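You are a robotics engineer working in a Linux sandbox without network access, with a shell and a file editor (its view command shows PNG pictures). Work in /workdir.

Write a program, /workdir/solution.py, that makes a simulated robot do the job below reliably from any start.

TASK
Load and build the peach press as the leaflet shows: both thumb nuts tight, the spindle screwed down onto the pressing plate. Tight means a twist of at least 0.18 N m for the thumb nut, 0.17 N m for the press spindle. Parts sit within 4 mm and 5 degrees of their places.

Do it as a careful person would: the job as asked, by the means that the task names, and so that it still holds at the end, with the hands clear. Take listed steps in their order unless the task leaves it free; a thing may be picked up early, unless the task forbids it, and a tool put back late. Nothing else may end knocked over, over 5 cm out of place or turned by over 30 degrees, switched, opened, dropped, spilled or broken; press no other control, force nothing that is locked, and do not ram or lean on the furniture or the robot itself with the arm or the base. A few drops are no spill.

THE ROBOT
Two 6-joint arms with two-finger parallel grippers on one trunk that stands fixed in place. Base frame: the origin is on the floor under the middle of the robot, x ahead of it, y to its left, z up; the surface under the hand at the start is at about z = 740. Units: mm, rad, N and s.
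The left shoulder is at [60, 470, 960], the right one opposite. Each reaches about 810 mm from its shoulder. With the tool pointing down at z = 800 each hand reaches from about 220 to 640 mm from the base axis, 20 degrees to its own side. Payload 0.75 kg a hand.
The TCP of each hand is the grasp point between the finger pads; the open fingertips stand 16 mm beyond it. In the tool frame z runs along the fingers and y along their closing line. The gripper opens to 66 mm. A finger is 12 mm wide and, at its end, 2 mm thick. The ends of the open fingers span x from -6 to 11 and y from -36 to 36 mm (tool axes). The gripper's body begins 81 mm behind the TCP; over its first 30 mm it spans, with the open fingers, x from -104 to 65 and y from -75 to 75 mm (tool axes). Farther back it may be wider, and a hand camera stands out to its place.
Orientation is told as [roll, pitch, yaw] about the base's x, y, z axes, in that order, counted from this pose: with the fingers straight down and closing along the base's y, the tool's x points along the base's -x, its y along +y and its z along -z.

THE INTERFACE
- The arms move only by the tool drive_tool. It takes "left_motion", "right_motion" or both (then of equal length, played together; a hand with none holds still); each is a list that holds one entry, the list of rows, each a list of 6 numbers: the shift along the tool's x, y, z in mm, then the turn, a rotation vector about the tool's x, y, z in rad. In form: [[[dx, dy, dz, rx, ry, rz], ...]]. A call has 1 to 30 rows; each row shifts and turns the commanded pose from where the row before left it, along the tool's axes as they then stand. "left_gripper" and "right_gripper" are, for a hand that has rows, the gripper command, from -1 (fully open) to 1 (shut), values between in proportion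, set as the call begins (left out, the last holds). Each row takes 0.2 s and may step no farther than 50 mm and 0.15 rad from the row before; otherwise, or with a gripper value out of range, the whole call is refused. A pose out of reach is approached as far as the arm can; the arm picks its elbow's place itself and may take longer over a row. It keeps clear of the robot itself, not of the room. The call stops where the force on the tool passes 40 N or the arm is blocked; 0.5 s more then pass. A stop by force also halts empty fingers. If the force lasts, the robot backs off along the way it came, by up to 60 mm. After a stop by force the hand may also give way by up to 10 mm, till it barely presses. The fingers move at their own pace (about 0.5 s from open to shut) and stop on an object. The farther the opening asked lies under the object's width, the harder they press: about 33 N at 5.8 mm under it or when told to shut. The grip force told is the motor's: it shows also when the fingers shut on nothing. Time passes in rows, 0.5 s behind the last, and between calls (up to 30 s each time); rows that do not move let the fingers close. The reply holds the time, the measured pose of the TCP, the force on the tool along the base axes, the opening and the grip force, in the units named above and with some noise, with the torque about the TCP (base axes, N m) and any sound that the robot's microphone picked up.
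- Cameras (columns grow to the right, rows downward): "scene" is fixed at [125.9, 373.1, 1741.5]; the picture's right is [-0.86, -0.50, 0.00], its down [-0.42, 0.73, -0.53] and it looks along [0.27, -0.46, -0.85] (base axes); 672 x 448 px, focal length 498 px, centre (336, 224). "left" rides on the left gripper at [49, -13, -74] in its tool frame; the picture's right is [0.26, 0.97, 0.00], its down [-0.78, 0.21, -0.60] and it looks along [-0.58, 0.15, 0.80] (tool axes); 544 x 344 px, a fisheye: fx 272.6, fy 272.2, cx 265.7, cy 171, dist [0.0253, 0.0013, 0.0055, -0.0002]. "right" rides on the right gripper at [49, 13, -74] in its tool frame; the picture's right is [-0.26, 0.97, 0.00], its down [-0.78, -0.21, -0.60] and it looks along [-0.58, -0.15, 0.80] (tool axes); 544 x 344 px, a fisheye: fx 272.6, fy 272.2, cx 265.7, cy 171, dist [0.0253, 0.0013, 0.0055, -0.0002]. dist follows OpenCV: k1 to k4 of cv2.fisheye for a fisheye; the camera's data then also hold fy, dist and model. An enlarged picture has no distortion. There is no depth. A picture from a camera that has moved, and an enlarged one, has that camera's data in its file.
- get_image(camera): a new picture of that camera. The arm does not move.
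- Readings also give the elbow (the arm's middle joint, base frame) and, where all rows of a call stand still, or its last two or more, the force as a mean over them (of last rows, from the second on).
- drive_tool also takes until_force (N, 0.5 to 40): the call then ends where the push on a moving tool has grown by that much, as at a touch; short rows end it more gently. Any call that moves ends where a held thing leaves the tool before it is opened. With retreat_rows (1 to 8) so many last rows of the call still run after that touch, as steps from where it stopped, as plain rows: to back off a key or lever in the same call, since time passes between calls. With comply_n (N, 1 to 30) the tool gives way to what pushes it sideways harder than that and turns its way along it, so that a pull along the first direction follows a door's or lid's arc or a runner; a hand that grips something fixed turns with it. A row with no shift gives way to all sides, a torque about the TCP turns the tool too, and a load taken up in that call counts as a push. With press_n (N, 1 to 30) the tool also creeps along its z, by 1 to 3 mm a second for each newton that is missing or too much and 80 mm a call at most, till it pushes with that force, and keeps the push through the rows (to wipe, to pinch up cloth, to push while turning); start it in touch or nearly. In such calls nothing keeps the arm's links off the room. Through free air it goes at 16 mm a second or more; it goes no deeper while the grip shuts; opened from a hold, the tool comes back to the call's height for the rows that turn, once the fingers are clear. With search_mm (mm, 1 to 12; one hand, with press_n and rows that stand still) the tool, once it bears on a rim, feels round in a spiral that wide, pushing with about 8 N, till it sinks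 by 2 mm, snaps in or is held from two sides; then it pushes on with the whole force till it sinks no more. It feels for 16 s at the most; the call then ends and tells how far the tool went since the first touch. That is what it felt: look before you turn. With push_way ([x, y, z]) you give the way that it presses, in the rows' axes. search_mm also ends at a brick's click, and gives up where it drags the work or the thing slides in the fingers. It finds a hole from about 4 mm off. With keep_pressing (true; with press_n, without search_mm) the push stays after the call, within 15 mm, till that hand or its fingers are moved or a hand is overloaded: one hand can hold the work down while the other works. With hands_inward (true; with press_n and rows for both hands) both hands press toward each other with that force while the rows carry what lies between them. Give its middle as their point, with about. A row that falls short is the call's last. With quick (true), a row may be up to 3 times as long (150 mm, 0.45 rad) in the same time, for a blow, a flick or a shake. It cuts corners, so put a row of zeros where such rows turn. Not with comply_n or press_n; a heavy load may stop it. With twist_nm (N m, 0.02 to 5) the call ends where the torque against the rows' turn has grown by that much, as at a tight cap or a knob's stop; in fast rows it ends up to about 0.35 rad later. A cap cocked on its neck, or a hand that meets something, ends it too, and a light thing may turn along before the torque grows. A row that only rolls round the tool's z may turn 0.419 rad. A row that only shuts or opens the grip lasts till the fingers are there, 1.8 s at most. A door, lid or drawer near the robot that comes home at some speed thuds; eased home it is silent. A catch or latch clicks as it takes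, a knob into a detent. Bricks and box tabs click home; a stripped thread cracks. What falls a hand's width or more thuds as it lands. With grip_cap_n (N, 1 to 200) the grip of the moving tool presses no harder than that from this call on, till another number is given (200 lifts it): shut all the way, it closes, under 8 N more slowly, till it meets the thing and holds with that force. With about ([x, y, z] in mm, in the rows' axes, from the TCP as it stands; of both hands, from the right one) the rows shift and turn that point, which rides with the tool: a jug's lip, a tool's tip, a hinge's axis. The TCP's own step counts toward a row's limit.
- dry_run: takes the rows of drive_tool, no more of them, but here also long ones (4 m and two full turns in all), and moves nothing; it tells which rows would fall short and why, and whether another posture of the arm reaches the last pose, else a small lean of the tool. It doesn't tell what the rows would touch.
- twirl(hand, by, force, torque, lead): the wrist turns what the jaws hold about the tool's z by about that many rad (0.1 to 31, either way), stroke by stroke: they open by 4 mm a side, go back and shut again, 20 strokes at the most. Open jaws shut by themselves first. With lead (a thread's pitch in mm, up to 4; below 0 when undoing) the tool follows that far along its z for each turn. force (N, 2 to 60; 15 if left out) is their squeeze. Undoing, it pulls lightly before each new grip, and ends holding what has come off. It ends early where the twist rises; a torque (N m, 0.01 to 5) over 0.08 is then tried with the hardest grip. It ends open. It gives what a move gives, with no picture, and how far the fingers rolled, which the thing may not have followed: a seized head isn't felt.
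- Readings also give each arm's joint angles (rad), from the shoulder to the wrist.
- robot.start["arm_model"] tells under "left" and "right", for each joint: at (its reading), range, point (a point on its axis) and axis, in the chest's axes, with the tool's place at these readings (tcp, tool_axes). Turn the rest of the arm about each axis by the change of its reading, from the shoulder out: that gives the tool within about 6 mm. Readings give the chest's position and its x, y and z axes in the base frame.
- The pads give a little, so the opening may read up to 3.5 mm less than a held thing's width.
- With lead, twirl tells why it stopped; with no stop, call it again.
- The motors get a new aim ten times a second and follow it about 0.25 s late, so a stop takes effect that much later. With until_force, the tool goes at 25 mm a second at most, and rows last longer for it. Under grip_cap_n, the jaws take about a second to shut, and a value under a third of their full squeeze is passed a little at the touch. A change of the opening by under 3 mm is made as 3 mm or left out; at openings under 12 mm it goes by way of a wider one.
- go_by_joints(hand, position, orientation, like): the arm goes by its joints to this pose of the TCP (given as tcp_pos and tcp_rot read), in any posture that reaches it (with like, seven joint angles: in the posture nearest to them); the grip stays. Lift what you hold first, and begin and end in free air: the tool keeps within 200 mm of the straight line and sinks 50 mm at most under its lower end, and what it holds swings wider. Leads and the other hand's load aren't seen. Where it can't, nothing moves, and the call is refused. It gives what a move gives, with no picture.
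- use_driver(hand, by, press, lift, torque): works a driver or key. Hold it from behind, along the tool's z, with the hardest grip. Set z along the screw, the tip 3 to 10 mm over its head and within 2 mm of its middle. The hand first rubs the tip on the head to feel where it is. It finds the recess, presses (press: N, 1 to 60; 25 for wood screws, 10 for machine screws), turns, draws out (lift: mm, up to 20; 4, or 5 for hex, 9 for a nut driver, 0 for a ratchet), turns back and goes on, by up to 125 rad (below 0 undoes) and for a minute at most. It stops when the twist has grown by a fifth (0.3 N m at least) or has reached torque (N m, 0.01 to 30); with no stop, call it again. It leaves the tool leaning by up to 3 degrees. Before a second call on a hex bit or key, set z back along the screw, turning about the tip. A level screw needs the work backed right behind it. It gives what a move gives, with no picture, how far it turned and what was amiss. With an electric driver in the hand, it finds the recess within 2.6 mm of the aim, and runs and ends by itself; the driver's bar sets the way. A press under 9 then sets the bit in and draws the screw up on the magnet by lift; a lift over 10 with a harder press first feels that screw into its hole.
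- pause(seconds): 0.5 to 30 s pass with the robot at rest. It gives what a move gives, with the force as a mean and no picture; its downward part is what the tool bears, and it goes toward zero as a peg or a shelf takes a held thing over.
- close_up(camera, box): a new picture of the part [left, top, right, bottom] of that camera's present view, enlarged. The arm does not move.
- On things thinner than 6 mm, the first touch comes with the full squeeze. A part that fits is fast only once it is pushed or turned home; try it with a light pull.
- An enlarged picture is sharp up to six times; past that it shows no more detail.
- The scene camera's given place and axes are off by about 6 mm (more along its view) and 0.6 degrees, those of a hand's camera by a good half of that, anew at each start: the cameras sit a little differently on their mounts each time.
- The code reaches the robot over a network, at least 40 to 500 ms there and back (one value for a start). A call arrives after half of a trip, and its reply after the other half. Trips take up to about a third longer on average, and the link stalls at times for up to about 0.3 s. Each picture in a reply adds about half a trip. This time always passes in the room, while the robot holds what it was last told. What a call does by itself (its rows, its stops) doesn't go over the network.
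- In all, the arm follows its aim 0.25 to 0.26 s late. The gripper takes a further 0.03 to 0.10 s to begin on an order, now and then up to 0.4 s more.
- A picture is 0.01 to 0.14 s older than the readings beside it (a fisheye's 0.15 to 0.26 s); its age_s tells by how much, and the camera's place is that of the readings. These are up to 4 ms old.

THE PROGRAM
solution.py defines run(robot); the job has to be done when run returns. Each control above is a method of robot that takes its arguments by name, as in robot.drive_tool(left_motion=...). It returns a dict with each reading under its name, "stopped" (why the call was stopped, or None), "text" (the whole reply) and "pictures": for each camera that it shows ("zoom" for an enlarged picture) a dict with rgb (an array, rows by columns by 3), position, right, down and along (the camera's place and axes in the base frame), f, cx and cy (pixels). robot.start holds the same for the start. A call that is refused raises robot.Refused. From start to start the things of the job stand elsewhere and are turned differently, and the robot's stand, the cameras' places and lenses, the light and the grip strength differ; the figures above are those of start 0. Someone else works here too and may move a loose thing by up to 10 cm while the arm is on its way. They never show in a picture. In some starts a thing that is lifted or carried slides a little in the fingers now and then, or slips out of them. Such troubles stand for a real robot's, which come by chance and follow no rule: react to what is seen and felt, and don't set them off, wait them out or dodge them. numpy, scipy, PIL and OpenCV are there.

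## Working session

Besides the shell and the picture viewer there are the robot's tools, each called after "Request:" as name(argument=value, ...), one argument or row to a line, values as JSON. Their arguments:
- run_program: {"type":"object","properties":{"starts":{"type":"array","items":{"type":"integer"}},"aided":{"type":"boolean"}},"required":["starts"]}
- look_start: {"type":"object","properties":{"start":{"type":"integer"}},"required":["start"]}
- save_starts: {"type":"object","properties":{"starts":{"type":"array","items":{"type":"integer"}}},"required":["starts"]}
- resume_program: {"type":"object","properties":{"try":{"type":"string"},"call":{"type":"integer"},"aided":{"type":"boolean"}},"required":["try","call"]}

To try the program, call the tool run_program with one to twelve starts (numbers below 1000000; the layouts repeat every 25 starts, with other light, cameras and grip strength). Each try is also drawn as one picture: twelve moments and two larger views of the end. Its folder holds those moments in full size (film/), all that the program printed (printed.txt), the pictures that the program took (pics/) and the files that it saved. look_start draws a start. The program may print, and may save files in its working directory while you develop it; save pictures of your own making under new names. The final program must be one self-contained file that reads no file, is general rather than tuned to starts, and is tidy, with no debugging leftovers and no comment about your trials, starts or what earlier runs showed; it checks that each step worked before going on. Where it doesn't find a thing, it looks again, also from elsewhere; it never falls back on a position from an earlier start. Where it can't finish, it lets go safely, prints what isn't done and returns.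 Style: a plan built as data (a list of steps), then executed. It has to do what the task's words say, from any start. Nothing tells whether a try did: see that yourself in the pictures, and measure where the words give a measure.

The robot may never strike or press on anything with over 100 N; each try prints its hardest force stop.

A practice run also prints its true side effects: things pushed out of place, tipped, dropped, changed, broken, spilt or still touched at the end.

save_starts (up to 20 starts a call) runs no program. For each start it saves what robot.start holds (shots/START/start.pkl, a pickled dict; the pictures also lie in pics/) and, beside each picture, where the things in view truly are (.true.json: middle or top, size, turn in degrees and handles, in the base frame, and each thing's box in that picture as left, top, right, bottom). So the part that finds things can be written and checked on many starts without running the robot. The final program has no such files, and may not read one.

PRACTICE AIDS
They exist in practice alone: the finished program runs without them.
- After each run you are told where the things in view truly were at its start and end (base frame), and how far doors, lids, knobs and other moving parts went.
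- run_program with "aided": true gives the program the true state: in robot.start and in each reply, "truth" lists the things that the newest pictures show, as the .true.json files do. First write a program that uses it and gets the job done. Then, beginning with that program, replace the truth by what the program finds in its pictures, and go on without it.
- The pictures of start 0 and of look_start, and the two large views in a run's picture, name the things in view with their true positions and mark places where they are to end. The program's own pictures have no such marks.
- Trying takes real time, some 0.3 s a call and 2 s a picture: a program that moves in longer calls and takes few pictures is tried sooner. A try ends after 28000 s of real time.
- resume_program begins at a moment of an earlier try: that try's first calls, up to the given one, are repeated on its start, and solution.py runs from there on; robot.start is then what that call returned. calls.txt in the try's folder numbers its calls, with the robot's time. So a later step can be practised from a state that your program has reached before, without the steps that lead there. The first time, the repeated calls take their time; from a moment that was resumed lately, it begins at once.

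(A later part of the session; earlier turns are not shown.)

```bash
cd /workdir && cat src/e_room.py src/f_finding.py src/g_grips.py
```

```text
# ---------------------------------------------------------------- room to move

def hand_spheres(opening):
    """Spheres (x, y, z, radius) that fill the gripper, with more to spare away from the tips."""
    spheres = [(0, 0, z, 33) for z in (-140, -170, -200)] + [(x, 0, -108, 32) for x in (-20, -60, -97)]
    spheres += [(x, y, -114, 24) for x in (-102, -84) for y in (-13, 13)]
    spheres += [(x, y, -83, 15) for x in (-9, 9) for y in range(-66, 67, 22)]
    spheres += [(48, y, -82, 20) for y in (-18, 0, 18)]
    for z, low, high, thick in ((14.5, -3, 8, 3), (11, -4.5, 9.5, 4.5), (6, -6, 11, 6.5), (0, -8, 13, 9), (-9, -12, 16, 13),
                                (-19, -16, 19, 18), (-31, -21, 22, 22), (-45, -27, 27, 27), (-60, -27, 27, 28)):
        spheres += [(x, side * (opening + thick) / 2, z, thick / 2) for side in (-1, 1)
                    for x in (low + thick / 2, (low + high) / 2, high - thick / 2)]
    spheres = np.array(spheres, float)
    spheres[:, 3] += np.interp(spheres[:, 2], [-80, -20, 5], [4, 1.5, 0])
    return spheres


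FOREARM_SPHERES = np.array([(0, 0, z, 34) for z in range(60, 301, 40)], float)


class Room:
    """The table and all that is known to stand on it."""

    def __init__(self):
        self.things = []
        self.front, self.right = 300.0, -610.0
        self.floor = TABLE + 265

    def others(self, *left_out):
        return [thing for thing in self.things if thing.pose is not None and thing not in left_out]

    def gaps(self, centres, radii, left_out=()):
        """For stacks of spheres, the least distance to the table, the wall and the things."""
        least = (np.minimum(centres[..., 2] - self.floor, centres[..., 1] - self.right + 20) - radii).min(-1)
        for thing in self.others(*left_out):
            near = length(centres - thing.middle) - radii < thing.shape.radius + 30
            if near.any():
                gap = np.full(near.shape, 30.0)
                gap[near] = thing.distance(centres[near]) - np.broadcast_to(radii, near.shape)[near]
                least = np.minimum(least, gap.min(-1))
        return np.minimum(least, 30.0)

    def clearance(self, arm, joints, opening=None, left_out=()):
        """The least distance from the arm to anything else; with no opening given, the hand is taken as it is."""
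        elbow, tool = arm.frames(joints)
        hand = hand_spheres(arm.opening if opening is None else opening)
        if opening is None and arm.held:
            load = carry(arm.in_hand, arm.held.shape.creases[::3, 0])
            hand, left_out = np.vstack([hand, np.c_[load, np.zeros(len(load))]]), [arm.held, *left_out]
        centres = np.concatenate([carry(tool, hand[:, :3]), carry(elbow, FOREARM_SPHERES[:, :3])], -2)
        return self.gaps(centres, np.r_[hand[:, 3], FOREARM_SPHERES[:, 3]], left_out)

    def way_up(self, arm, joints, extra):
        """The postures straight up from one, to `extra` mm over where the hand is in the open, if the arm can."""
        path = arm.solve(shift(z=np.arange(0, 241, 10)) @ arm.tool(joints))
        gaps = self.clearance(arm, path)
        fine = (joint_margin(path) > -0.1) & (gaps > min(gaps[0] - 1, 5))
        fine[1:] &= np.abs(np.diff(path, axis=0)).max(1) < 0.2
        fine[0] = True
        path, gaps = path[np.minimum.accumulate(fine)], gaps[np.minimum.accumulate(fine)]
        return path[:np.argmax(np.minimum(gaps, 19)) + 1 + extra // 10]

    def arc(self, arm, start, goal):
        """A way through the joint angles, raised at the shoulder by as much as it takes to be clear."""
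        share = np.linspace(0, 1, 61)[:, None]
        ends = self.clearance(arm, np.array([start, goal])) - 2
        for lift in np.array([0, 2, 4, 7, 10, 14, 20, 30, 42, 56]) * DEG:
            for wait in (0.0, 0.15, 0.25) if lift else (0.0,):
                progress = np.clip((share - wait) / (1 - 2 * wait), 0, 1)
                path = start + (goal - start) * (3 - 2 * progress) * progress ** 2
                path[:, 1:2] -= lift * np.sin(np.pi / 2 * np.minimum(4 * np.minimum(share, 1 - share), 1))
                places = arm.tool(path)[:, :3, 3]
                needed = np.minimum(ends[0] + 0.1 * length(places - places[0]),
                                    ends[1] + 0.1 * length(places - places[-1]))
                if path[:, 1].min() > JOINT_LOW[1] and (self.clearance(arm, path) >= np.minimum(needed, 22)).all():
                    return path[1:]
        return None

    def travel(self, arm, goal, must=True):
        """Takes the arm to a posture: straight up into the open, across, and straight down."""
        for extra_up, extra_down in ((0, 0), (30, 30), (0, 80), (80, 0), (80, 80), (160, 160)):
            up, down = self.way_up(arm, arm.joints, extra_up), self.way_up(arm, goal, extra_down)[::-1]
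            across = self.arc(arm, up[-1], down[0])
            if across is not None:
                break
        else:
            if must:
                raise Trouble(f'the {arm.side} arm has no clear way')
            return False
        for path, pace in ((up[1:], 15), (across, 30 if arm.held else 42), (down[1:], 12)):
            if path is across and not arm.aim_known:
                arm.take_aim()
            if len(path) and not arm.follow(path, pace):
                raise Trouble(f'the {arm.side} arm was stopped on its way')
        return True

    def park(self, arm):
        posture = arm.solve(shift(*arm.shoulder + [320, 0, 125]) @ DOWN)
        if np.abs(arm.joints - posture).max() > 0.1:
            self.travel(arm, posture)

# ---------------------------------------------------------------- finding things

SURVEYS = [[(380, 430, -8), (520, 400, 15), (480, 150, 20), (380, 150, -8)],
           [(340, 280, -14), (450, 520, 8), (580, 470, 28), (540, 260, 28), (420, 100, 12)]]
SIGHTING_NOISE = np.array([0.4, 0.4, 0.4, 0.1 * DEG, 0.1 * DEG, 0.1 * DEG])


def doubt(shape, across, wobble=None):
    """The spread for a fit of a lying thing whose place is known to about `across` mm."""
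    wobble = shape.wobble if wobble is None else wobble
    turned = across / shape.radius if shape.symmetry or wobble > 0.02 else 0
    return [across, across, 0.7 + 40 * wobble, wobble, wobble, min(turned, 0.2)]


def extent(thing, margin):
    """Points around a thing, for a picture to hold."""
    points = carry(thing.pose, thing.shape.creases[::3, 0])
    return points + margin * unit(points - thing.middle)


class Scout:
    """Finds the things in the arms' pictures, and calibrates the arms on the press base."""

    def __init__(self, arms, room, base):
        self.arms, self.room, self.base = arms, room, base
        self.sightings = []

    def survey(self, stations):
        views = []
        for arm in self.arms:
            for x, y, tilt in stations:
                tool = shift(x, y * np.sign(arm.shoulder[1]), 1090) @ pointing(0, tilt * DEG)
                self.room.travel(arm, arm.solve(tool))
                views.append(arm.look())
            self.room.park(arm)
            if arm.table_colour is None:
                arm.table_colour = table_colour(views[-len(stations):])
        return views

    def clashes(self, thing, pose):
        points = carry(pose, thing.shape.creases[:, 0])
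        middle = carry(pose, thing.shape.middle[None])[0]
        return any((other.distance(points) < -3.5).mean() > 0.06
                   or max(thing.shape.radius, other.shape.radius) < 70 and length(middle - other.middle) < 22
                   for other in self.room.others(thing))

    def find(self, thing, views, low=(130, -820), high=(1020, 680), calibrated=True):
        """Looks for a thing all over a patch of the table; gives it a pose if it is there."""
        shape, others = thing.shape, self.room.others(thing)
        found = [(score, view, pose) for view in views for score, pose in likely_poses(view, shape, low, high, 3)]
        found = [entry for entry in sorted(found, key=lambda entry: -entry[0]) if not self.clashes(thing, entry[2])]
        best, best_merit = None, 0.42
        for _, view, pose in found[:8]:
            spread = doubt(shape, 2 + shape.radius / 18) if calibrated else [12, 12, 12, 0.05, 0.05, 0.08]
            first = fit(view, shape, pose, spread, others)
            if first.merit < 0.35 or self.clashes(thing, first.pose):
                continue
            merits = [first.merit]
            if calibrated:
                witnesses = [other for other in views if other is not view and other.shows(first.pose, shape)]
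                checks = [fit(other, shape, first.pose, doubt(shape, 2.5), others) for other in witnesses[:3]]
                merits += [check.merit for check in checks if check.share > 0.6]
            merit = (sum(merits) + 0.4) / (len(merits) + 1)
            if merit > best_merit:
                best, best_merit = first.pose, merit
            if best_merit > 0.66:
                break
        thing.pose = best
        return best is not None

    def find_table_edges(self, views):
        """Takes the table to begin where most of a line across the pictures shows wood."""
        def first_wooden(lines):
            wood = shown = 0
            for view in views:
                seen = carry(invert(view.pose), lines)
                free = view.sample(view.free, view.project(seen)) & (seen[..., 2] > 30)
                wood, shown = wood + (free * view.sample(view.paint('wood'), view.project(seen))).sum(1), shown + free.sum(1)
            return lines[np.argmax(np.minimum.accumulate((wood > 0.35 * shown)[::-1])[::-1] & (shown > 0)), 0]

        across, along = np.arange(0, 250, 4.0), np.linspace(0, 1, 80)
        self.room.front = first_wooden(shift(100 + across[:, None], 1000 * along - 500, TABLE)[..., :3, 3])[0]
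        self.room.right = first_wooden(shift(300 + 500 * along, across[:, None] - 830, TABLE)[..., :3, 3])[1]

    def calibration_postures(self, arm, count):
        """Postures, as unlike each other as can be, from which the camera sees the base."""
        azimuth, tilt, spin, far = grid(np.arange(-180, 180, 20) * DEG, np.arange(0, 66, 13) * DEG,
                                        np.arange(-180, 180, 45) * DEG, [230, 300, 380, 460, 560])
        tools = pointing(azimuth, tilt, spin)
        target = self.base.pose[:3, 3] + [0, 0, 40]
        tools[:, :3, 3] = target - (far[:, None] * (tools[:, :3, :3] @ [-0.16, 0, 0.99])
                                    + tools[:, :3, :3] @ arm.mount[:3, 3])
        joints = arm.solve(tools)
        good = (joint_margin(joints) > 0.05) & (joints[:, 4] > 0.4) & (tools[:, 2, 3] > 1030)
        good[good] = self.room.clearance(arm, joints[good]) > 22
        joints, far = joints[good], far[good]
        chosen = [far.argmin()]
        while len(chosen) < count:
            apart = length((joints[:, None] - joints[chosen]) * [1, 2, 1.5, 0.7, 1, 0.5]).min(1)
            chosen.append((apart / far ** 1.5).argmax())
        return sorted(joints[chosen], key=lambda posture: posture[5])

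    def calibrate(self, arm):
        """Looks at the base from many sides to learn where the arm and its camera truly are."""
        good = 0
        for count in (8, 12):
            for joints in self.calibration_postures(arm, count):
                if not self.room.travel(arm, joints, must=False):
                    continue
                far = length(arm.tool()[:3, 3] - self.base.middle) + 80
                view = arm.look(extent(self.base, 15 + far * (0.04 if good > 1 else 0.12)))
                seen = fit(view, self.base.shape, self.base.pose, [0.05 * far] * 3 + [0.05] * 3)
                if seen.merit > 0.5:
                    self.sightings.append((arm, view.joints, invert(view.pose) @ seen.pose))
                    self.solve_errors()
                    good += 1
            if good >= 6:
                arm.mount_doubt = 1.2
                return self.room.park(arm)
        raise Trouble(f'the {arm.side} camera did not see the press base clearly')

    def solve_errors(self):
        start = shift(*self.base.pose[:2, 3], TABLE) @ turn('z', heading(self.base.pose[:3, 0]))

        def misses(values):
            self.base.pose = start @ shift(*values[:2]) @ turn('z', values[2] / 100)
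            parts = [values[3:]]
            for arm, errors in zip(self.arms, values[3:].reshape(2, -1)):
                arm.correct(errors)
                own = [sighting[1:] for sighting in self.sightings if sighting[0] is arm]
                if own:
                    joints, seen = map(np.array, zip(*own))
                    miss = step_of(invert(self.base.pose) @ arm.tool(joints) @ arm.mount @ seen)
                    parts.append((miss / SIGHTING_NOISE).ravel())
            return np.concatenate(parts)

        first = np.concatenate([np.zeros(3)] + [arm.errors for arm in self.arms])
        misses(least_squares(misses, first, loss='soft_l1', f_scale=2, max_nfev=40).x)

    def look_down_on(self, arm, point, tilt):
        """A wide picture of the table around a point, or None if the arm can't take it."""
        toward = heading(point - arm.shoulder)
        tools = pointing(toward + np.array([0, 0.5, -0.5])[:, None], tilt + np.arange(0, 50, 8) * DEG).reshape(-1, 4, 4)
        tools[:, :3, 3] = point - 260 * tools[:, :3, 2]
        joints = arm.solve(tools)
        good = (joint_margin(joints) > 0.05) & (self.room.clearance(arm, joints) > 25)
        if good.any() and self.room.travel(arm, joints[good.argmax()], must=False):
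            return arm.look(point + around(150, 0))
        return None

    def search(self, thing, lost=True):
        """Looks for a thing that is not where it was: around that place first, then all over the table."""
        if lost:
            print(f'{thing.name}: looking for it again')
        point = np.r_[thing.middle[:2], TABLE]
        last_pose = thing.pose
        arms = sorted(self.arms, key=lambda arm: length(arm.shoulder - point))
        self.room.floor += 70
        try:
            for arm in self.arms:
                if arm is not arms[0]:
                    self.room.park(arm)
            for tilt in (0, 25 * DEG):
                thing.pose = last_pose
                view = self.look_down_on(arms[0], point, tilt)
                if view and self.find(thing, [view], point[:2] - 170, point[:2] + 170):
                    return
            thing.pose = last_pose
            self.room.park(arms[0])
            if not any(self.find(thing, self.survey(stations)) for stations in SURVEYS):
                raise Trouble(f'the {thing.name} is nowhere to be seen')
        finally:
            self.room.floor -= 70

# ---------------------------------------------------------------- grips

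STAND_OFF = 48.0


def pinch(point, lowest, tilt, flip, roll=0.0):
    """A tool pose with the pads at a point, closing along y, and the fingertips down to z = lowest."""
    beyond = (point[2] - lowest - 5.5 * abs(np.sin(tilt))) / (np.cos(tilt) * np.cos(roll))
    return (shift(*point) @ turn('x', roll) @ pointing(0, tilt, flip)
            @ shift(-2 * min(abs(tilt) / 0.2, 1), 0, min(beyond, 16) - 16))


class Grips:
    """The ways to hold a shape, as (tool pose in the shape's frame, cost), and how to work the fingers."""

    def __init__(self, ways, width, opening, release, squeeze=200.0, drop=0.8):
        self.tools, self.costs = map(np.array, zip(*ways))
        self.width, self.opening, self.release, self.squeeze, self.drop = width, opening, release, squeeze, drop


def pinches(point, lowest, tilts=(0, 12, 24, 34, 44), roll=0.0, cost=0.0):
    return [(pinch(point, lowest, tilt * DEG, flip, roll * DEG), cost + (tilt / 45) ** 2)
            for tilt in tilts for flip in (0, np.pi)]


EITHER_WAY = (0, 16, -16, 32, -32)
GRIPS = {
    PAN: Grips(pinches((0, 51.3, 19), 11, (*EITHER_WAY, 42, -42), roll=-20), width=2, opening=26, release=15),
    DRAIN: Grips(pinches((0, 0, 4), -2) + pinches((0, 0, 5), 1.2, (0, 12, 24), cost=3), 56, OPEN, 64, drop=3),
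    RING: Grips(pinches((0, 0, 9), 2.5), width=52, opening=64, release=62, squeeze=3.5),
    DIVIDER: Grips(pinches((0, 0, 2.5), -3.5) + pinches((0, 0, 3), 1, (0, 12), cost=3), 56, OPEN, OPEN),
    SLEEVE: Grips(pinches((0, 31, 60), 51, EITHER_WAY), width=3, opening=20, release=13),
    PRESSER: Grips(pinches((0, 0, 28), 20), width=22, opening=40, release=32),
    BAR: Grips([way for x in (0, 25, -25, 50, -50) for roll in (0, 14, -14)
                for way in pinches((x, 0, 9), 6 if roll else 3, (0, 15, 30, 42), roll, (x / 25) ** 2 + 2 * abs(roll) / 14)],
               width=30, opening=44, release=42),
    NUT: Grips(pinches((0, 0, 11), 3), width=30, opening=46, release=40),
    SPINDLE: Grips([(shift(z=69.5) @ pointing(0, tilt * DEG, flip) @ shift(-2 * (tilt > 0), 0, -8), abs(tilt) / 100)
                    for tilt in (0, 30, 45, 60, 75, 90, 105, 120) for flip in (0, np.pi)], 48, 62, 58),
}


def likenesses(shape):
    """The turns after which a shape looks the same."""
    return turn('z', np.arange(0, 2 * np.pi - 1e-6, shape.symmetry or 15 * DEG))


def strain(joints):
    """The cost of a posture: near a joint's end, the stretched elbow or the straight wrist the arm is less exact."""
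    margin = joint_margin(joints)
    cost = (3 * np.maximum(0.25 - margin, 0) + 2 * np.maximum(0.85 - joints[..., 2], 0)
            + 3 * np.maximum(0.65 - joints[..., 4], 0) + 0.08 * np.abs(joints[..., 3]) + 0.04 * np.abs(joints[..., 5]))
    return np.where(margin > 0, cost, np.inf)


def work_postures(arm, tools, rise):
    """The postures met at a thing: gripping it, drawing the fingers away, and holding it `rise` mm higher."""
    return arm.solve(np.stack([tools @ shift(z=-back) for back in (0, 8, 22, STAND_OFF)] + [shift(z=rise) @ tools], -3))


def reach_costs(arm, tools, rise):
    joints = work_postures(arm, tools, rise)
    smooth = np.abs(joints - joints[..., :1, :]).max((-1, -2)) < 0.7
    return np.where(smooth, strain(joints).max(-1), np.inf)


def work_costs(room, arm, left_out, tools, opening, rise):
    """The cost of working at each of the tool poses; infinite where the arm can't, or would touch something."""
    costs = reach_costs(arm, tools, rise)
    possible = np.isfinite(costs)
    if possible.any():
        gaps = room.clearance(arm, work_postures(arm, tools[possible], rise), opening, left_out)
        tight = np.minimum(gaps[:, 0] + 1, gaps[:, 1:].min(1))
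        costs[possible] += np.where(tight > 1, 3 / (1 + np.maximum(gaps[:, 1:].min(1), 0)) + 6 / (6 + gaps[:, 3].clip(0)), np.inf)
    return costs
```

```bash
cd /workdir && cat src/h_builder.py src/i_job.py
```

```text
# ---------------------------------------------------------------- handling the parts

HOVER = 22.0


@dataclass
class Seat:
    """Where a part belongs on the press base."""
    thing: Thing
    z: float
    x: float = 0.0
    centred_on: tuple = ()
    entry: float = 0.0      # how far above the seat the part can first touch something


def upright(pose):
    """The pose with its z turned to the vertical by the shortest way."""
    axis = np.cross(pose[:3, 2], [0, 0, 1])
    level = pose_of(np.r_[0, 0, 0, unit(axis) * lean(pose)]) @ pose
    level[:3, 3] = pose[:3, 3]
    return level


def on_table(pose):
    return shift(*pose[:2, 3], TABLE) @ turn('z', heading(pose[:3, 0]))


def aligned(goal, pose, shape):
    """The goal, turned about its z as near to a pose as the shape's symmetry allows."""
    relative = invert(goal) @ pose
    angle = np.arctan2(relative[1, 0] - relative[0, 1], relative[0, 0] + relative[1, 1])
    return goal @ turn('z', angle - wrap(angle, shape.symmetry) if shape.symmetry else angle)


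class Hands:
    """Picks things up and puts them down."""

    def __init__(self, arms, room, scout):
        self.arms, self.room, self.scout = arms, room, scout

    def use(self, arm):
        for other in self.arms:
            if other is not arm:
                self.room.park(other)

    def costs(self, thing, pose, opening, rise):
        """The cost of working at a thing in a pose, by arm, turn of the thing and grip."""
        tools = pose @ likenesses(thing.shape)[:, None] @ GRIPS[thing.shape].tools
        return np.array([work_costs(self.room, arm, [thing], tools, opening, rise) for arm in self.arms])

    def pick_costs(self, thing):
        grips = GRIPS[thing.shape]
        return self.costs(thing, thing.pose, grips.opening, 25) + grips.costs

    def put_costs(self, thing, goal, entry):
        return self.costs(thing, goal, GRIPS[thing.shape].release, entry + HOVER).min(1)

    def recheck(self, arm, thing):
        """Looks at a thing from where the arm is and corrects its pose; tells whether it is still there."""
        view, shape = arm.look(extent(thing, 16)), thing.shape
        fits = []
        for spread in (doubt(shape, 3), doubt(shape, 9, max(shape.wobble, 0.1))):
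            fits.append(fit(view, shape, thing.pose, spread, self.room.others(thing)))
            if fits[0].merit > 0.62:
                break
        best = max(fits, key=lambda found: found.merit + 0.08 * (found is fits[0]))
        if best.merit > 0.42:
            thing.pose = best.pose
        return best.merit > 0.42

    def free_spots(self, thing, keep_clear):
        """Poses in which a thing could lie on the table well clear of all else, the nearest first."""
        shape = thing.shape
        rest = min(shape.rests, key=lambda pose: pose[2, 3])
        headings = np.arange(0, shape.symmetry or 2 * np.pi * (lean(rest) > 0.1) + 0.1, 30 * DEG)
        x, y, yaw = grid(np.arange(self.room.front + 30, 680, 35), np.arange(self.room.right + 80, 560, 35), headings)
        poses = shift(x, y, TABLE) @ turn('z', yaw) @ rest
        points = carry(poses, shape.creases[::len(shape.creases) // 30, 0])
        gaps = np.minimum(points[..., 0] - self.room.front, points[..., 1] - self.room.right - 40).min(1)
        for other in self.room.others(thing) + list(keep_clear):
            near = length(poses[:, :3, 3] - other.middle) < other.shape.radius + 2 * shape.radius + 40
            gaps[near] = np.minimum(gaps[near], other.distance(points[near]).min(1))
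        poses = poses[gaps > 28]
        return poses[np.argsort(length(poses[:, :3, 3] - thing.middle))]

    def best_spot(self, thing, later_costs, keep_clear):
        """The free spot to which a thing can be taken, and from which it can be taken on, at the least cost."""
        grips, first_costs = GRIPS[thing.shape], self.pick_costs(thing).min(1)
        spots = self.free_spots(thing, keep_clear)
        spots = spots[::len(spots) // 250 + 1]

        def total(put, take):
            return (first_costs + put).min((-1, -2)) + (later_costs + take + grips.costs).min((-1, -2))

        rough = np.full((len(spots), *first_costs.shape), np.inf)
        for side, arm in enumerate(self.arms):
            ways = np.isfinite(first_costs[side]) | (later_costs[side] + grips.costs < 2)
            if ways.any():
                tools = spots[:, None, None] @ likenesses(thing.shape)[::1 if thing.shape.symmetry else 2, None] @ grips.tools[ways]
                rough[:, side, ways] = reach_costs(arm, tools, 25).min(1)
        detours = length(spots[:, :3, 3] - thing.middle) / 250
        choices = []
        for index in np.argsort(total(rough, rough) + detours)[:10]:
            put = self.put_costs(thing, shift(z=grips.drop) @ spots[index], 0)
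            take = self.costs(thing, spots[index], grips.opening, 25).min(1)
            choices.append((total(put, take) + detours[index], spots[index], put))
        return min(choices, key=lambda choice: choice[0], default=(np.inf, None, None))

    def set_aside(self, thing, later_costs=None, keep_clear=()):
        """Moves a thing to a free spot on the table; tells whether it got there."""
        grips = GRIPS[thing.shape]
        if later_costs is None:
            later_costs = np.zeros((len(self.arms), len(grips.tools)))
        cost, spot, put_costs = self.best_spot(thing, later_costs, keep_clear)
        if not np.isfinite(cost):
            return self.uncover(thing, keep_clear)
        arm = self.pick(thing, put_costs)
        if arm is None:
            return False
        goal = self.hover(arm, spot, 0)
        thing.pose = arm.tool() @ arm.in_hand
        self.measure_load(arm, arm.look(extent(thing, 10)))
        self.lower(arm, aligned(goal, thing.pose, thing.shape), 0, exact=False)
        self.let_go(arm, grips.release)
        if not self.recheck(arm, thing):
            self.scout.search(thing)
        return True

    def uncover(self, thing, keep_clear):
        """Sets aside the neighbour that keeps the fingers from a thing."""
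        neighbours = [other for other in self.room.others(thing) if other.shape in GRIPS]
        for other in sorted(neighbours, key=lambda other: other.distance(thing.middle))[:3]:
            pose, other.pose = other.pose, None
            freed = np.isfinite(self.pick_costs(thing)).any()
            other.pose = pose
            if freed and np.isfinite(self.pick_costs(other)).any() and not np.isfinite(self.pick_costs(thing)).any():
                self.set_aside(other, keep_clear=[*keep_clear, Thing('', Shape([Round((70, 0), (70, 30))]), on_table(thing.pose))])
                return False
        raise Trouble(f'the {thing.name} is out of reach')

    def pick(self, thing, later_costs):
        """Takes hold of a thing with the arm and grip that suit what comes later; gives the arm, or None."""
        grips = GRIPS[thing.shape]
        costs = self.pick_costs(thing) + later_costs[:, None]
        side, turned, way = np.unravel_index(costs.argmin(), costs.shape)
        arm, grip = self.arms[side], likenesses(thing.shape)[turned] @ grips.tools[way]
        self.use(arm)
        self.room.travel(arm, arm.solve(thing.pose @ grip @ shift(z=-STAND_OFF)))
        arm.grip(OPEN)
        expected = thing.pose
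        if not self.recheck(arm, thing):
            self.scout.search(thing)
            return None
        tool = thing.pose @ grip
        change = step_of(invert(expected @ grip) @ tool)
        if (length(change[:3]) > 10 or length(change[3:]) > 0.12
                or not np.isfinite(work_costs(self.room, arm, [thing], tool[None], grips.opening, 25)[0])):
            return None
        arm.grip(grips.opening)
        arm.straight(tool @ shift(z=-22), 10)
        arm.settle(tool @ shift(z=-20), across=0.8, upright=2.5, spin=2 * DEG, tries=5)
        arm.settle(tool @ shift(z=-9), across=1.0, upright=2.0, spin=2 * DEG, tries=4)
        arm.settle(tool, across=0.7, upright=0.7, spin=2 * DEG, tries=6)
        if length(arm.tool()[:3, 3] - tool[:3, 3]) < 2.5:
            arm.grip(0, grips.squeeze)
            if -5 < arm.opening - grips.width < 4:
                arm.held, arm.in_hand = thing, invert(arm.tool()) @ thing.pose
                arm.straight(shift(z=25) @ arm.tool(), 8)
                return arm
        print(f'{thing.name}: no hold, trying again')
        self.let_go(arm, grips.opening)
        return None

    def let_go(self, arm, opening):
        if arm.held:
            arm.drop()
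        arm.grip(opening)
        arm.straight(arm.tool() @ shift(z=-STAND_OFF), 8)
        arm.grip(OPEN)

    def hover(self, arm, goal, entry):
        """Brings what the arm holds over a goal, turned as suits the arm."""
        thing = arm.held
        goals = goal @ likenesses(thing.shape)
        tools = shift(z=GRIPS[thing.shape].drop) @ goals @ invert(arm.in_hand)
        costs = work_costs(self.room, arm, [thing], tools, GRIPS[thing.shape].release, entry + HOVER)
        if not np.isfinite(costs).any():
            costs = reach_costs(arm, tools, entry + HOVER)
        goal = goals[costs.argmin()]
        self.room.travel(arm, arm.solve(shift(z=entry + HOVER) @ goal @ invert(arm.in_hand)))
        return goal

    def measure_load(self, arm, view):
        """Finds how the held thing lies in the fingers."""
        thing = arm.held
        if arm.opening < GRIPS[thing.shape].width - 8:
            raise Slipped(f'the {arm.drop().name} is gone from the fingers')
        for spread in ([1.5] * 3 + [0.035] * 3, [5] * 3 + [0.15] * 3):
            seen = fit(view, thing.shape, view.tool @ arm.in_hand, spread)
            if seen.merit > 0.5:
                arm.in_hand = invert(view.tool) @ seen.pose
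                break
        else:
            raise Slipped(f'the {arm.drop().name} is not to be seen in the fingers')
        thing.pose = view.tool @ arm.in_hand

    def lower(self, arm, goal, entry, exact=True):
        """Lowers the held thing to where it can be let go; gives by how much it stays above that."""
        drop, slack = GRIPS[arm.held.shape].drop, 1 if exact else 4
        spin = 0.35 * DEG if arm.held.shape.symmetry and exact else 5 * DEG
        first = max(entry + 2.5, drop + 4)
        arm.straight(shift(z=first + 5) @ goal @ invert(arm.in_hand), 8)
        arm.settle(shift(z=first) @ goal, arm.in_hand, across=0.35 * slack, spin=spin, tries=14)
        for height in np.linspace(first, drop, int((first - drop) / 6) + 2)[1:]:
            arm.settle(shift(z=height) @ goal, arm.in_hand, 0.6 * slack, 0.6 if height == drop else 1.5, 1.5 * spin, tries=3)
            reached = (invert(goal) @ arm.tool() @ arm.in_hand)[2, 3]
            if reached > height + 3:
                break
        return reached - drop


class Press:
    """The press as it grows: each seated part becomes a piece of the base's shape."""

    def __init__(self, base, room):
        self.base, self.room, self.seated = base, room, {}

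    def goal(self, seat):
        middle = np.mean([self.seated[thing][:2, 3] for thing in seat.centred_on] or [[seat.x, 0]], 0)
        return self.base.pose @ shift(*middle, seat.z)

    def measure(self, view, others):
        """Corrects the press's pose from a view; tells whether the view shows it."""
        for spread in ([2, 2, 1.2, 0.006, 0.006, 0.015], [9, 9, 2, 0.01, 0.01, 0.08]):
            seen = fit(view, self.base.shape, on_table(self.base.pose), spread, others)
            if seen.edges > 0.45:
                self.base.pose = seen.pose
                return True
        return False

    def add(self, thing):
        self.seated[thing] = invert(self.base.pose) @ thing.pose
        self.room.things.remove(thing)
        self.base.shape = Shape(self.base.shape.solids + [Placed(thing.shape, self.seated[thing])],
                                paints=BASE.paints, symmetry=BASE.symmetry)


# ---------------------------------------------------------------- bringing the base within reach

PULL_HEIGHT = 50.0
TRAILS = np.array([170.0, 250.0, 400.0])    # a pulled base swings round behind its post like a trailer this long


def pulled(pose, post, targets, trail, stages=9):
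    """The poses that the base goes through while a post is pulled straight to each target."""
    start = carry(pose, np.array([[post, 0, 0]]))[0, :2]
    ways = (targets - start)[:, None] * np.linspace(0, 1, stages)[:, None]
    yaw = heading(pose[:3, 0])
    aside = wrap(yaw + np.pi * (post < 0) - heading(ways[:, -1:]))
    yaws = yaw - aside + 2 * np.arctan(np.tan(aside / 2) * np.exp(-length(ways) / trail))
    return shift(*np.moveaxis(start + ways, -1, 0), TABLE) @ turn('z', yaws) @ shift(-post)


class Hauler:
    """Pulls the base by a post to where the arms can work on it."""

    def __init__(self, hands, base):
        self.hands, self.room, self.arms, self.base = hands, hands.room, hands.arms, base

    def awkwardness(self, poses):
        """How badly the base would stand: the nuts and spindle need an upright hand, the parts an arm on their side."""
        shoulders = np.array([arm.shoulder[:2] for arm in self.arms])
        screws = carry(poses, spots((*POSTS, 0), [0], 0))[..., None, :2]
        far = length(screws - shoulders)
        cost = (np.maximum(far.min(-1) - 515, 0) / 32) ** 2 + 30 * np.maximum(far.min(-1) - 560, 0).clip(0, 100) ** 0.5
        cost = cost.sum(-1)
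        for thing in self.room.others():
            if thing.shape in GRIPS:
                fetch, screwed = length(thing.middle[:2] - shoulders), thing.shape is NUT
                put = far[..., :2, :].max(-2) + 110 if screwed else far[..., 2, :]
                direct = (np.maximum(np.maximum(put, fetch * (fetch > 690)) - 610, 0) / 110) ** 2 + 9 * (put > 675) + 9 * (fetch > 720)
                cost = cost + np.minimum(direct.min(-1), 2.5)
        corners = carry(poses, spots((-100, 100), (-65, 65), 0))
        return cost + np.maximum(self.room.front + 12 - corners[..., 0].min(-1), 0)

    def in_the_way(self, thing, poses):
        """Whether the base would come too close to a thing on each of these ways."""
        points = carry(thing.pose, thing.shape.creases[::len(thing.shape.creases) // 40, 0])

        def gap(frames):
            local = np.abs(carry(invert(frames), points[points[:, 2] < TABLE + 160]))
            return corner_distance(local[..., 0] - 100, local[..., 1] - 65).min(-1)

        needed = np.minimum(gap(self.base.pose) - 2 + 25 * np.linspace(0, 1, poses.shape[-3]), 14)
        return (gap(poses) < needed).any((0, -1))

    def pulls(self):
        """All pulls as (cost, post, target, things in the way), the cheapest first."""
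        targets = np.array(grid(np.arange(180, 640, 18.0), np.arange(-380, 380, 18.0))).T
        options = []
        for post in POSTS:
            poses = np.array([pulled(self.base.pose, post, targets, trail) for trail in TRAILS])
            ends = self.awkwardness(poses[:, :, -1])
            costs = (ends.max(0) + ends[1]) / 2 + length(poses[1, :, -1, :3, 3] - self.base.pose[:3, 3]) / 200
            costs += np.abs(wrap(heading(poses[0, :, -1, :3, 0]) - heading(poses[2, :, -1, :3, 0]))) * 2
            chosen = np.flatnonzero(costs < self.awkwardness(self.base.pose))
            hit = {thing: self.in_the_way(thing, poses[:, chosen]) for thing in self.room.others(self.base)}
            for number, index in enumerate(chosen):
                things = [thing for thing in hit if hit[thing][number]]
                if all(thing.shape in GRIPS for thing in things):
                    options.append((costs[index] + 1.5 * len(things), post, targets[index], things))
        return sorted(options, key=lambda option: option[0])

    def grip_for(self, post, target, left_out):
        """The arm and the tool pose that can hold the post all along the pull, or None."""
        start, stages = self.base.pose, pulled(self.base.pose, post, target[None], TRAILS[1], 4)[0]
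        places = carry(stages, np.array([[post, 0, PULL_HEIGHT]]))[:, 0]
        turns = pointing(*grid(np.arange(0, 360, 15) * DEG, np.array([42, 52, 62]) * DEG, [0, np.pi])) @ shift(-2, 0, -2)
        costs = np.zeros((len(self.arms), len(turns)))
        for self.base.pose, place in zip(stages, places):
            for side, arm in enumerate(self.arms):
                open_ways = np.isfinite(costs[side])
                costs[side, open_ways] += work_costs(self.room, arm, left_out, shift(*place) @ turns[open_ways], 44, 0)
        self.base.pose = start
        side, way = np.unravel_index(costs.argmin(), costs.shape)
        return (self.arms[side], turns[way]) if np.isfinite(costs.min()) else None

    def next_pull(self):
        """The best pull that an arm can make, or None if the base stands well enough."""
        now = self.awkwardness(self.base.pose)
        for cost, post, target, things in self.pulls()[:150:3]:
            grip = cost < now - 1.5 and self.grip_for(post, target, things)
            if grip:
                return post, target, things, *grip
        return None

    def pull(self, post, target, arm, wrist):
        def holding():
            return shift(*carry(self.base.pose, np.array([[post, 0, PULL_HEIGHT]]))[0]) @ wrist

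        self.hands.use(arm)
        self.room.travel(arm, arm.solve(holding() @ shift(z=-STAND_OFF)))
        expected = holding()
        if not self.find_base(arm, 3) or length(holding()[:3, 3] - expected[:3, 3]) > 8:
            return
        arm.grip(44)
        arm.straight(holding() @ shift(z=-15), 10)
        arm.settle(holding(), across=1.5, upright=2.5, spin=3 * DEG, tries=5)
        arm.grip(0)
        if 11 < arm.opening < 19:
            start, lead = arm.tool(), arm.lead.copy()
            way = np.r_[target - start[:2, 3], 0]
            arm.straight(shift(*way + 10 * unit(way)) @ start, 9)
            arm.lead = lead
            arm.relax()
            reached = carry(self.base.pose, np.array([[post, 0, 0]]))[0, :2] + (arm.tool() - start)[:2, 3]
            self.base.pose = pulled(self.base.pose, post, reached[None], TRAILS[1])[0, -1]
        self.hands.let_go(arm, 44)
        self.hands.scout.search(self.base, lost=False)

    def find_base(self, arm, across):
        seen = fit(arm.look(extent(self.base, 10)), self.base.shape, self.base.pose, doubt(self.base.shape, across))
        if seen.edges > 0.5:
            self.base.pose = on_table(seen.pose)
        else:
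            self.hands.scout.search(self.base)
        return seen.edges > 0.5

# ---------------------------------------------------------------- the job

class Job:
    def __init__(self, robot):
        self.arms, self.room = [Arm(robot, side) for side in SHOULDERS], Room()
        self.room.things = [Thing(name, shape) for name, shape in THINGS]
        self.named = {thing.name: thing for thing in self.room.things}
        self.base = self.named['press base']
        self.scout, self.press = Scout(self.arms, self.room, self.base), Press(self.base, self.room)
        self.hands = Hands(self.arms, self.room, self.scout)

    def look_around(self):
        """Calibrates the arms on the press base and finds everything on the table."""
        for arm in self.arms:
            self.room.park(arm)
        views, stations = [], list(SURVEYS)
        while not self.scout.find(self.base, views, calibrated=False):
            if not stations:
                raise Trouble('the press base is nowhere to be seen')
            views += self.scout.survey(stations.pop(0))
        for arm in self.arms:
            self.scout.calibrate(arm)
        while [thing for thing in self.room.things if thing.pose is None and not self.scout.find(thing, views)]:
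            if not stations:
                raise Trouble('not found: ' + ', '.join(thing.name for thing in self.room.things if thing.pose is None))
            views += self.scout.survey(stations.pop(0))
        self.scout.find_table_edges(views)
        self.room.floor = TABLE

    def place_base(self):
        """Pulls the base to where the arms can work on it, after clearing its way."""
        hauler = Hauler(self.hands, self.base)
        for _ in range(10):
            pull = hauler.next_pull()
            if pull is None:
                return
            post, target, things, arm, wrist = pull
            if things:
                way = pulled(self.base.pose, post, target[None], TRAILS[1])[0]
                self.careful(things[0], self.hands.set_aside, things[0], keep_clear=[Thing('', BASE, pose) for pose in way])
            else:
                hauler.pull(post, target, arm, wrist)

    def careful(self, thing, action, *details, **options):
        """Carries out an action with a thing; if the thing slips, finds it again and gives False."""
        try:
            return action(*details, **options)
        except Slipped as slip:
            print(slip)
            for arm in self.arms:
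                arm.grip(OPEN)
            self.scout.search(thing)
            return False

    def bring_over(self, arm, seat):
        """Holds the part over its seat and measures both; gives the goal."""
        thing = arm.held
        goal = self.hands.hover(arm, self.press.goal(seat), seat.entry)
        for _ in range(3):
            thing.pose = arm.tool() @ arm.in_hand
            view = arm.look(np.vstack([extent(thing, 8), carry(goal, around(75, 0))]))
            self.hands.measure_load(arm, view)
            if not self.press.measure(view, [thing]):
                raise Trouble('the press is not where it was')
            goal = aligned(self.press.goal(seat), thing.pose, thing.shape)
            above = shift(z=seat.entry + HOVER) @ goal
            error = step_of(invert(above) @ thing.pose)
            if length(error[:2]) < 5 and length(error[3:]) < 4 * DEG:
                break
            arm.straight(above @ invert(arm.in_hand), 8)
        return goal

    def is_seated(self, arm, seat):
        thing = seat.thing
        view = arm.look(np.vstack([extent(thing, 8), carry(self.press.goal(seat), around(70, 0))]))
        self.press.measure(view, [thing])
        goal = aligned(self.press.goal(seat), thing.pose, thing.shape)
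        seen = fit(view, thing.shape, goal, [2, 2, 1.5, 0.025, 0.025, 0.02], [self.base])
        error = step_of(invert(goal) @ seen.pose)
        thing.pose = seen.pose
        return seen.merit > 0.45 and length(error[:2]) < 2.8 and abs(error[2]) < 2 and length(error[3:]) < 3 * DEG

    def try_seat(self, seat):
        thing, grips = seat.thing, GRIPS[seat.thing.shape]
        put_costs = self.hands.put_costs(thing, shift(z=grips.drop) @ self.press.goal(seat), seat.entry)
        if not np.isfinite(put_costs).any():
            raise Trouble(f'the place of the {thing.name} is out of reach')
        if not np.isfinite(self.hands.pick_costs(thing).min(1) + put_costs).any():
            self.hands.set_aside(thing, put_costs)
            return False
        arm = self.hands.pick(thing, put_costs)
        if arm is None:
            return False
        goal = self.bring_over(arm, seat)
        left = self.hands.lower(arm, goal, seat.entry)
        self.hands.let_go(arm, grips.release)
        if self.is_seated(arm, seat):
            return True
        raise Trouble('not seated')

    def fit_part(self, name, z, x=0.0, centred_on=(), entry=0.0):
        thing = self.named[name]
        seat = Seat(thing, z, x, [self.named[other] for other in centred_on], entry)
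        if not any(self.careful(thing, self.try_seat, seat) for _ in range(8)):
            raise Trouble(f'the {name} could not be put in its place')
        self.press.add(thing)


THINGS = [('press base', BASE), ('leaflet', LEAFLET), ('cross bar', BAR), ('first peach ring', RING),
          ('second peach ring', RING), ('press spindle', SPINDLE), ('juice pan', PAN), ('drain plate', DRAIN),
          ('divider plate', DIVIDER), ('pressing plate', PRESSER), ('plate board', BOARD), ('fruit dish', DISH),
          ('first thumb nut', NUT), ('second thumb nut', NUT), ('press sleeve', SLEEVE), ('spindle rest', REST)]

PAN_FLOOR = RECESS_FLOOR + 5
PLAN = [
    ('look over the table', Job.look_around, {}),
    ('bring the base within reach', Job.place_base, {}),
    ('juice pan into the base', Job.fit_part, dict(name='juice pan', z=RECESS_FLOOR, entry=5)),
    ('drain plate onto the pin', Job.fit_part,
     dict(name='drain plate', z=PAN_FLOOR, centred_on=['juice pan'], entry=7)),
    ('first peach ring', Job.fit_part, dict(name='first peach ring', z=PAN_FLOOR + 8, centred_on=['drain plate'])),
    ('divider plate', Job.fit_part, dict(name='divider plate', z=PAN_FLOOR + 24, centred_on=['drain plate'])),
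    ('second peach ring', Job.fit_part, dict(name='second peach ring', z=PAN_FLOOR + 29, centred_on=['drain plate'])),
    ('sleeve over the stack', Job.fit_part,
     dict(name='press sleeve', z=PAN_FLOOR, centred_on=['drain plate', 'divider plate'], entry=45)),
    ('pressing plate into the sleeve', Job.fit_part,
     dict(name='pressing plate', z=PAN_FLOOR + 45, centred_on=['press sleeve'], entry=21)),
    ('cross bar onto the studs', Job.fit_part, dict(name='cross bar', z=POST_TOP, entry=STUD_TOP - POST_TOP)),
]


def run(robot):
    job = Job(robot)
    for number, (title, action, details) in enumerate(PLAN):
        try:
            action(job, **details)
        except (Trouble, robot.Refused) as trouble:
            print(f'Stopped: {trouble}. Not done: ' + '; '.join(step[0] for step in PLAN[number:]))
            break
```

```bash
cd /workdir && cat exp/harness.py exp/x1.py tools/go.sh tools/dev.py tools/build.py; cat exp/config.py; ls runs
```

```text
# ---- development harness
import pickle,os,time,traceback,sys
np.set_printoptions(precision=1,suppress=True,linewidth=200)
exec(open('/workdir/exp/config.py').read())
class Spy:
    def __init__(s,r,n0=0): s.r=r;s.n=n0;s.start=r.start;s.Refused=r.Refused;s.truth=[];s.t=0;s.last=None
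    def __getattr__(s,k):
        f=getattr(s.r,k)
        def g(**a):
            s.n+=1;r=f(**a);s.t=r.get('t',s.t);s.last=r
            if k=='close_up':
                t=r.get('truth');s.truth=(t['things'] if isinstance(t,dict) else t) or []
            if r.get('stopped') or any('out of reach' in x for x in r) or k in('twirl',) or 'sound' in r['text'].lower() or 'heard' in r['text'].lower():
                log('!!',k,[l for l in r['text'].split('\n') if not l.startswith(('left_','right_','chest','t:','left joints','right joints'))])
            return r
        return g
SPY=None;T0=time.time();JOB=None;FITS=[]
def log(*a): print(f'[{SPY.n} {SPY.t:.0f}s {time.time()-T0:.0f}]',*a,flush=True)
def shape_name(sh): return next((k for k,v in globals().items() if v is sh and k.isupper()),'PRESS')
_fit=fit
def fit(view,shape,guess,spread,others=()):
    r=_fit(view,shape,guess,spread,others);who=sys._getframe(1).f_code.co_name
    if who in('find','<listcomp>','calibrate'):return r
    n=shape_name(shape);d=step_of(invert(guess)@r.pose);m=carry(r.pose,shape.middle[None])[0]
    tr=min(SPY.truth,key=lambda t:length(np.array(t['centre'])-m),default=None)
    log(f'  {who} {n} e{r.edges:.2f} p{r.paint:.2f} s{r.share:.2f} moved',d[:3],d[3:]/DEG,('truth '+str(m-tr['centre'])) if tr and length(m-tr['centre'])<30 else '')
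    if not hasattr(view,'im'):view.im=view.rgb.copy();view.n=SPY.n
    k=Sketch(view,shape,r.pose,others)
    for u,w in k.pixels(r.pose,k.edges[:,0]):
        if abs(u)<2000 and abs(w)<2000:cv2.circle(view.im,(int(u*16),int(w*16)),14,(0,255,255) if n in('PRESS','BASE') else (255,0,255),-1,cv2.LINE_AA,4)
    cv2.imwrite(f'ov{view.n:04d}.jpg',view.im[...,::-1])
    FITS.append(dict(n=SPY.n,who=who,name=n,guess=guess,spread=spread,pose=r.pose,cam=view.pose,tool=view.tool,side=view.arm.side,opening=view.opening,f=view.focal,c=view.centre,mount=view.arm.mount,colour=view.arm.table_colour,png=cv2.imencode('.png',view.rgb)[1],others=[(shape_name(o.shape),o.pose) for o in others],seated={t.name:p for t,p in JOB.press.seated.items()}))
    return r
_settle=Arm.settle
def settle(self,goal,riding=np.eye(4),*a,**k):
    n=SPY.n;ok=_settle(self,goal,riding,*a,**k);now=self.tool()@riding
    if VERBOSE:log('    settle',ok,SPY.n-n,now[:3,3]-goal[:3,3],step_of(now@invert(goal))[3:]/DEG,'F',self.force)
    return ok
Arm.settle=settle
_survey=Scout.survey;VIEWS=[]
def survey(self,st):
    v=_survey(self,st);VIEWS.extend(dict(side=x.arm.side,joints=x.joints,f=x.focal,c=x.centre,png=cv2.imencode('.png',x.rgb)[1]) for x in v);return v
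Scout.survey=survey
_grip=Arm.grip
def grip(self,opening,*a,**k):
    _grip(self,opening,*a,**k)
    if opening==0:log('  grip',self.side,self.opening,SPY.last[self.side+'_grasp_force'],'tilt',round((np.pi-lean(self.tool()))/DEG),'q',np.round(self.joints,2).tolist())
Arm.grip=grip
def state(job,i):
    return dict(i=i,n=SPY.n,arms=[{k:v for k,v in a.__dict__.items() if k not in('robot','held')}|{'held':a.held and a.held.name} for a in job.arms],poses={k:t.pose for k,t in job.named.items()},seated={t.name:p for t,p in job.press.seated.items()},room=(job.room.front,job.room.right,job.room.floor))
def restore(robot,S):
    st=dict(robot.r.start);st['pictures']={a['side']:a['lens'] for a in S['arms']}
    for a in S['arms']:
        for k,v in(('_tcp_pos',[400,0,1000]),('_tcp_rot',[0,0,0]),('_opening',66),('_ft_force',[0]*3),('_ft_torque',[0]*3)):st.setdefault(a['side']+k,v)
    robot.start=st;job=Job(robot)
    for a,d in zip(job.arms,S['arms']):a.__dict__.update(d);a.held=d['held'] and job.named[d['held']]
    for k,p in S['poses'].items():job.named[k].pose=p
    for k,p in S['seated'].items():job.named[k].pose=job.base.pose@p;job.press.add(job.named[k])
    job.room.front,job.room.right,job.room.floor=S['room'];return job
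def run(robot):
    global SPY,JOB
    SPY=Spy(robot);first=0
    if RESUME:
        S=pickle.load(open(f'/workdir/runs/{RESUME[0]}/state{RESUME[1]}.pkl','rb'));SPY.n=S['n'];job=restore(SPY,S);first=S['i']
    else:job=Job(SPY)
    JOB=job
    try:
        for i,(title,action,details) in list(enumerate(PLAN))[first:LAST]:
            log('==',i,title);action(job,**details);pickle.dump(state(job,i+1),open(f'state{i+1}.pkl','wb'))
            if i==0:
                pickle.dump(VIEWS,open('survey.pkl','wb'));log('found','; '.join(f'{k} {t.middle.round().astype(int).tolist()}' for k,t in job.named.items()),job.room.front,job.room.right)
        log('== end')
        if EXTRA:exec(open(EXTRA).read(),globals(),dict(job=job,robot=SPY))
    except Exception:log(traceback.format_exc()[-900:])
    pickle.dump(FITS,open('fits.pkl','wb'));pickle.dump(VIEWS,open('survey.pkl','wb'))
job.fit_part(name='cross bar', z=POST_TOP, entry=STUD_TOP - POST_TOP)
pickle.dump(state(job,9),open('state9.pkl','wb'))
th=job.named['second thumb nut'];seat=Seat(th,143,-78,[],0,0)
later=job.hands.put_costs(th,job.press.goal(seat),0);later[:,2:]=np.inf
arm=None
while arm is None:arm=job.hands.pick(th,later)
goal=job.bring_over(arm,seat)
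left=job.hands.lower(arm,goal,0,0)
pickle.dump(state(job,10),open('state10.pkl','wb'))
for h in (-2,-4,-6,-8):
    arm.settle(shift(z=h)@goal,arm.in_hand,.6,.7,5*DEG,tries=2);log(h,(invert(job.base.pose)@arm.tool()@arm.in_hand)[:3,3],arm.opening)
arm.look(extent(job.base,0))
#!/bin/bash
# go.sh [run i [last [extra [verbose]]]]
cd /workdir
if [ -n "$1" ] && [ "$1" != - ]; then R="('$1',$2)"; python -c "import pickle;print('resume call',pickle.load(open('runs/$1/state$2.pkl','rb'))['n'])"; else R=None; fi
X=None; [ -n "$4" ] && [ "$4" != - ] && X="'/workdir/$4'"
echo "RESUME=$R;LAST=${3:-None};EXTRA=$X;VERBOSE=${5:-True}" > exp/config.py
python tools/build.py exp/harness.py && python -c "import solution"
import sys,glob,pickle,time,types
sys.path.insert(0,'/workdir/tools')
from build import source
from mont import mont
open('/workdir/tmp/lib.py','w').write(source());sys.path.insert(0,'/workdir/tmp')
from lib import *
np.set_printoptions(precision=2,suppress=True,linewidth=200)
DATA={int(f.split('start')[1].split('/')[0]):f for f in sorted(glob.glob('/workdir/runs/01[34]*/data.pkl'))}
def load(s,cal=True):
    D=pickle.load(open(DATA[s],'rb'));st=dict(D['start']);st['pictures']=D['lens'];rb=types.SimpleNamespace(start=st)
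    arms={k:Arm(rb,k) for k in SHOULDERS};V=[]
    for sh in D['shots'][1:]:
        p=dict(sh['pic']);p['rgb']=cv2.imdecode(p['png'],1);a=arms[sh['side']];a.opening=sh['opening'];v=View(p,a);v.tag=sh['tag'];v.info=sh;V.append(v)
    for a in arms.values():
        a.table_colour=table_colour([v for v in V if v.arm is a and v.tag=='survey'])
    if cal:
        C=pickle.load(open(f'/workdir/tmp/cal{s}.pkl','rb'))
        for k,a in arms.items():a.correct(C[k]);a.mount_doubt=1.
        D['base']=C['base']
    return D,arms,V
def truth(D,name): return [t for t in D['truth'] if t['name']==name]
def tpose(t): return shift(*t['centre'][:2],TABLE)@turn('z',t['yaw']*DEG)
def draw(v,shape,pose,s=1,others=(),im=None,col=(255,0,255)):
    if im is None: im=cv2.resize(v.rgb,None,fx=s,fy=s,interpolation=cv2.INTER_CUBIC)
    k=Sketch(v,shape,pose,others)
    for u,w in k.pixels(pose,k.edges[:,0]):
        if abs(u)<2000 and abs(w)<2000: cv2.circle(im,(int(((u+.5)*s-.5)*16),int(((w+.5)*s-.5)*16)),18,col,-1,cv2.LINE_AA,4)
    return im
NAMES={'press base':BASE,'juice pan':PAN,'drain plate':DRAIN,'peach ring':RING,'divider plate':DIVIDER,'press sleeve':SLEEVE,'pressing plate':PRESSER,'cross bar':BAR,'thumb nut':NUT,'press spindle':SPINDLE,'fruit dish':DISH,'plate board':BOARD,'spindle rest':REST,'leaflet':LEAFLET}
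def job_at(run,i):
    S=pickle.load(open(f'/workdir/runs/{run}/state{i}.pkl','rb'));st={'pictures':{a['side']:a['lens'] for a in S['arms']}}
    for a in S['arms']:
        for k,v in(('_tcp_pos',[400,0,1000]),('_tcp_rot',[0,0,0]),('_opening',66),('_ft_force',[0]*3),('_ft_torque',[0]*3)):st[a['side']+k]=v
    job=Job(types.SimpleNamespace(start=st))
    for a,d in zip(job.arms,S['arms']):a.__dict__.update(d);a.held=d['held'] and job.named[d['held']]
    for k,p in S['poses'].items():job.named[k].pose=p
    for k,p in S['seated'].items():job.named[k].pose=job.base.pose@p;job.press.add(job.named[k])
    job.room.front,job.room.right,job.room.floor=S['room'];return job
import sys,glob,re
def source(extra=()):
    R=lambda f:open('/workdir/src/'+f).read()
    files=sorted(f.split('/')[-1] for f in glob.glob('/workdir/src/*.py'))
    s=''.join(R(f) for f in files if f not in('b_parts.py','c_colours.py'))
    s=s.replace('#SHAPES\n',R('b_parts.py')).replace('#COLOURS\n',R('c_colours.py'))
    s=re.sub(r'\n{4,}','\n\n\n',s).rstrip('\n')+'\n'
    return s+''.join('\n\n'+open(f).read() for f in extra)
if __name__=='__main__':
    s=source(sys.argv[1:]);compile(s,'solution.py','exec');open('/workdir/solution.py','w').write(s)
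RESUME=('017_start0',2);LAST=2;EXTRA='/workdir/exp/x1.py';VERBOSE=True
002_start0
003_start0
004_start0
005_start0
006_start0
007_start13
007_start2
007_start5
008_start5
009_start1
010_start3
011_start9
012_start9
013_start0
014_start10
014_start12
014_start13
014_start14
014_start16
014_start17
014_start18
014_start3
014_start4
014_start6
015_start10
016_start0
017_start0
018_start0
```

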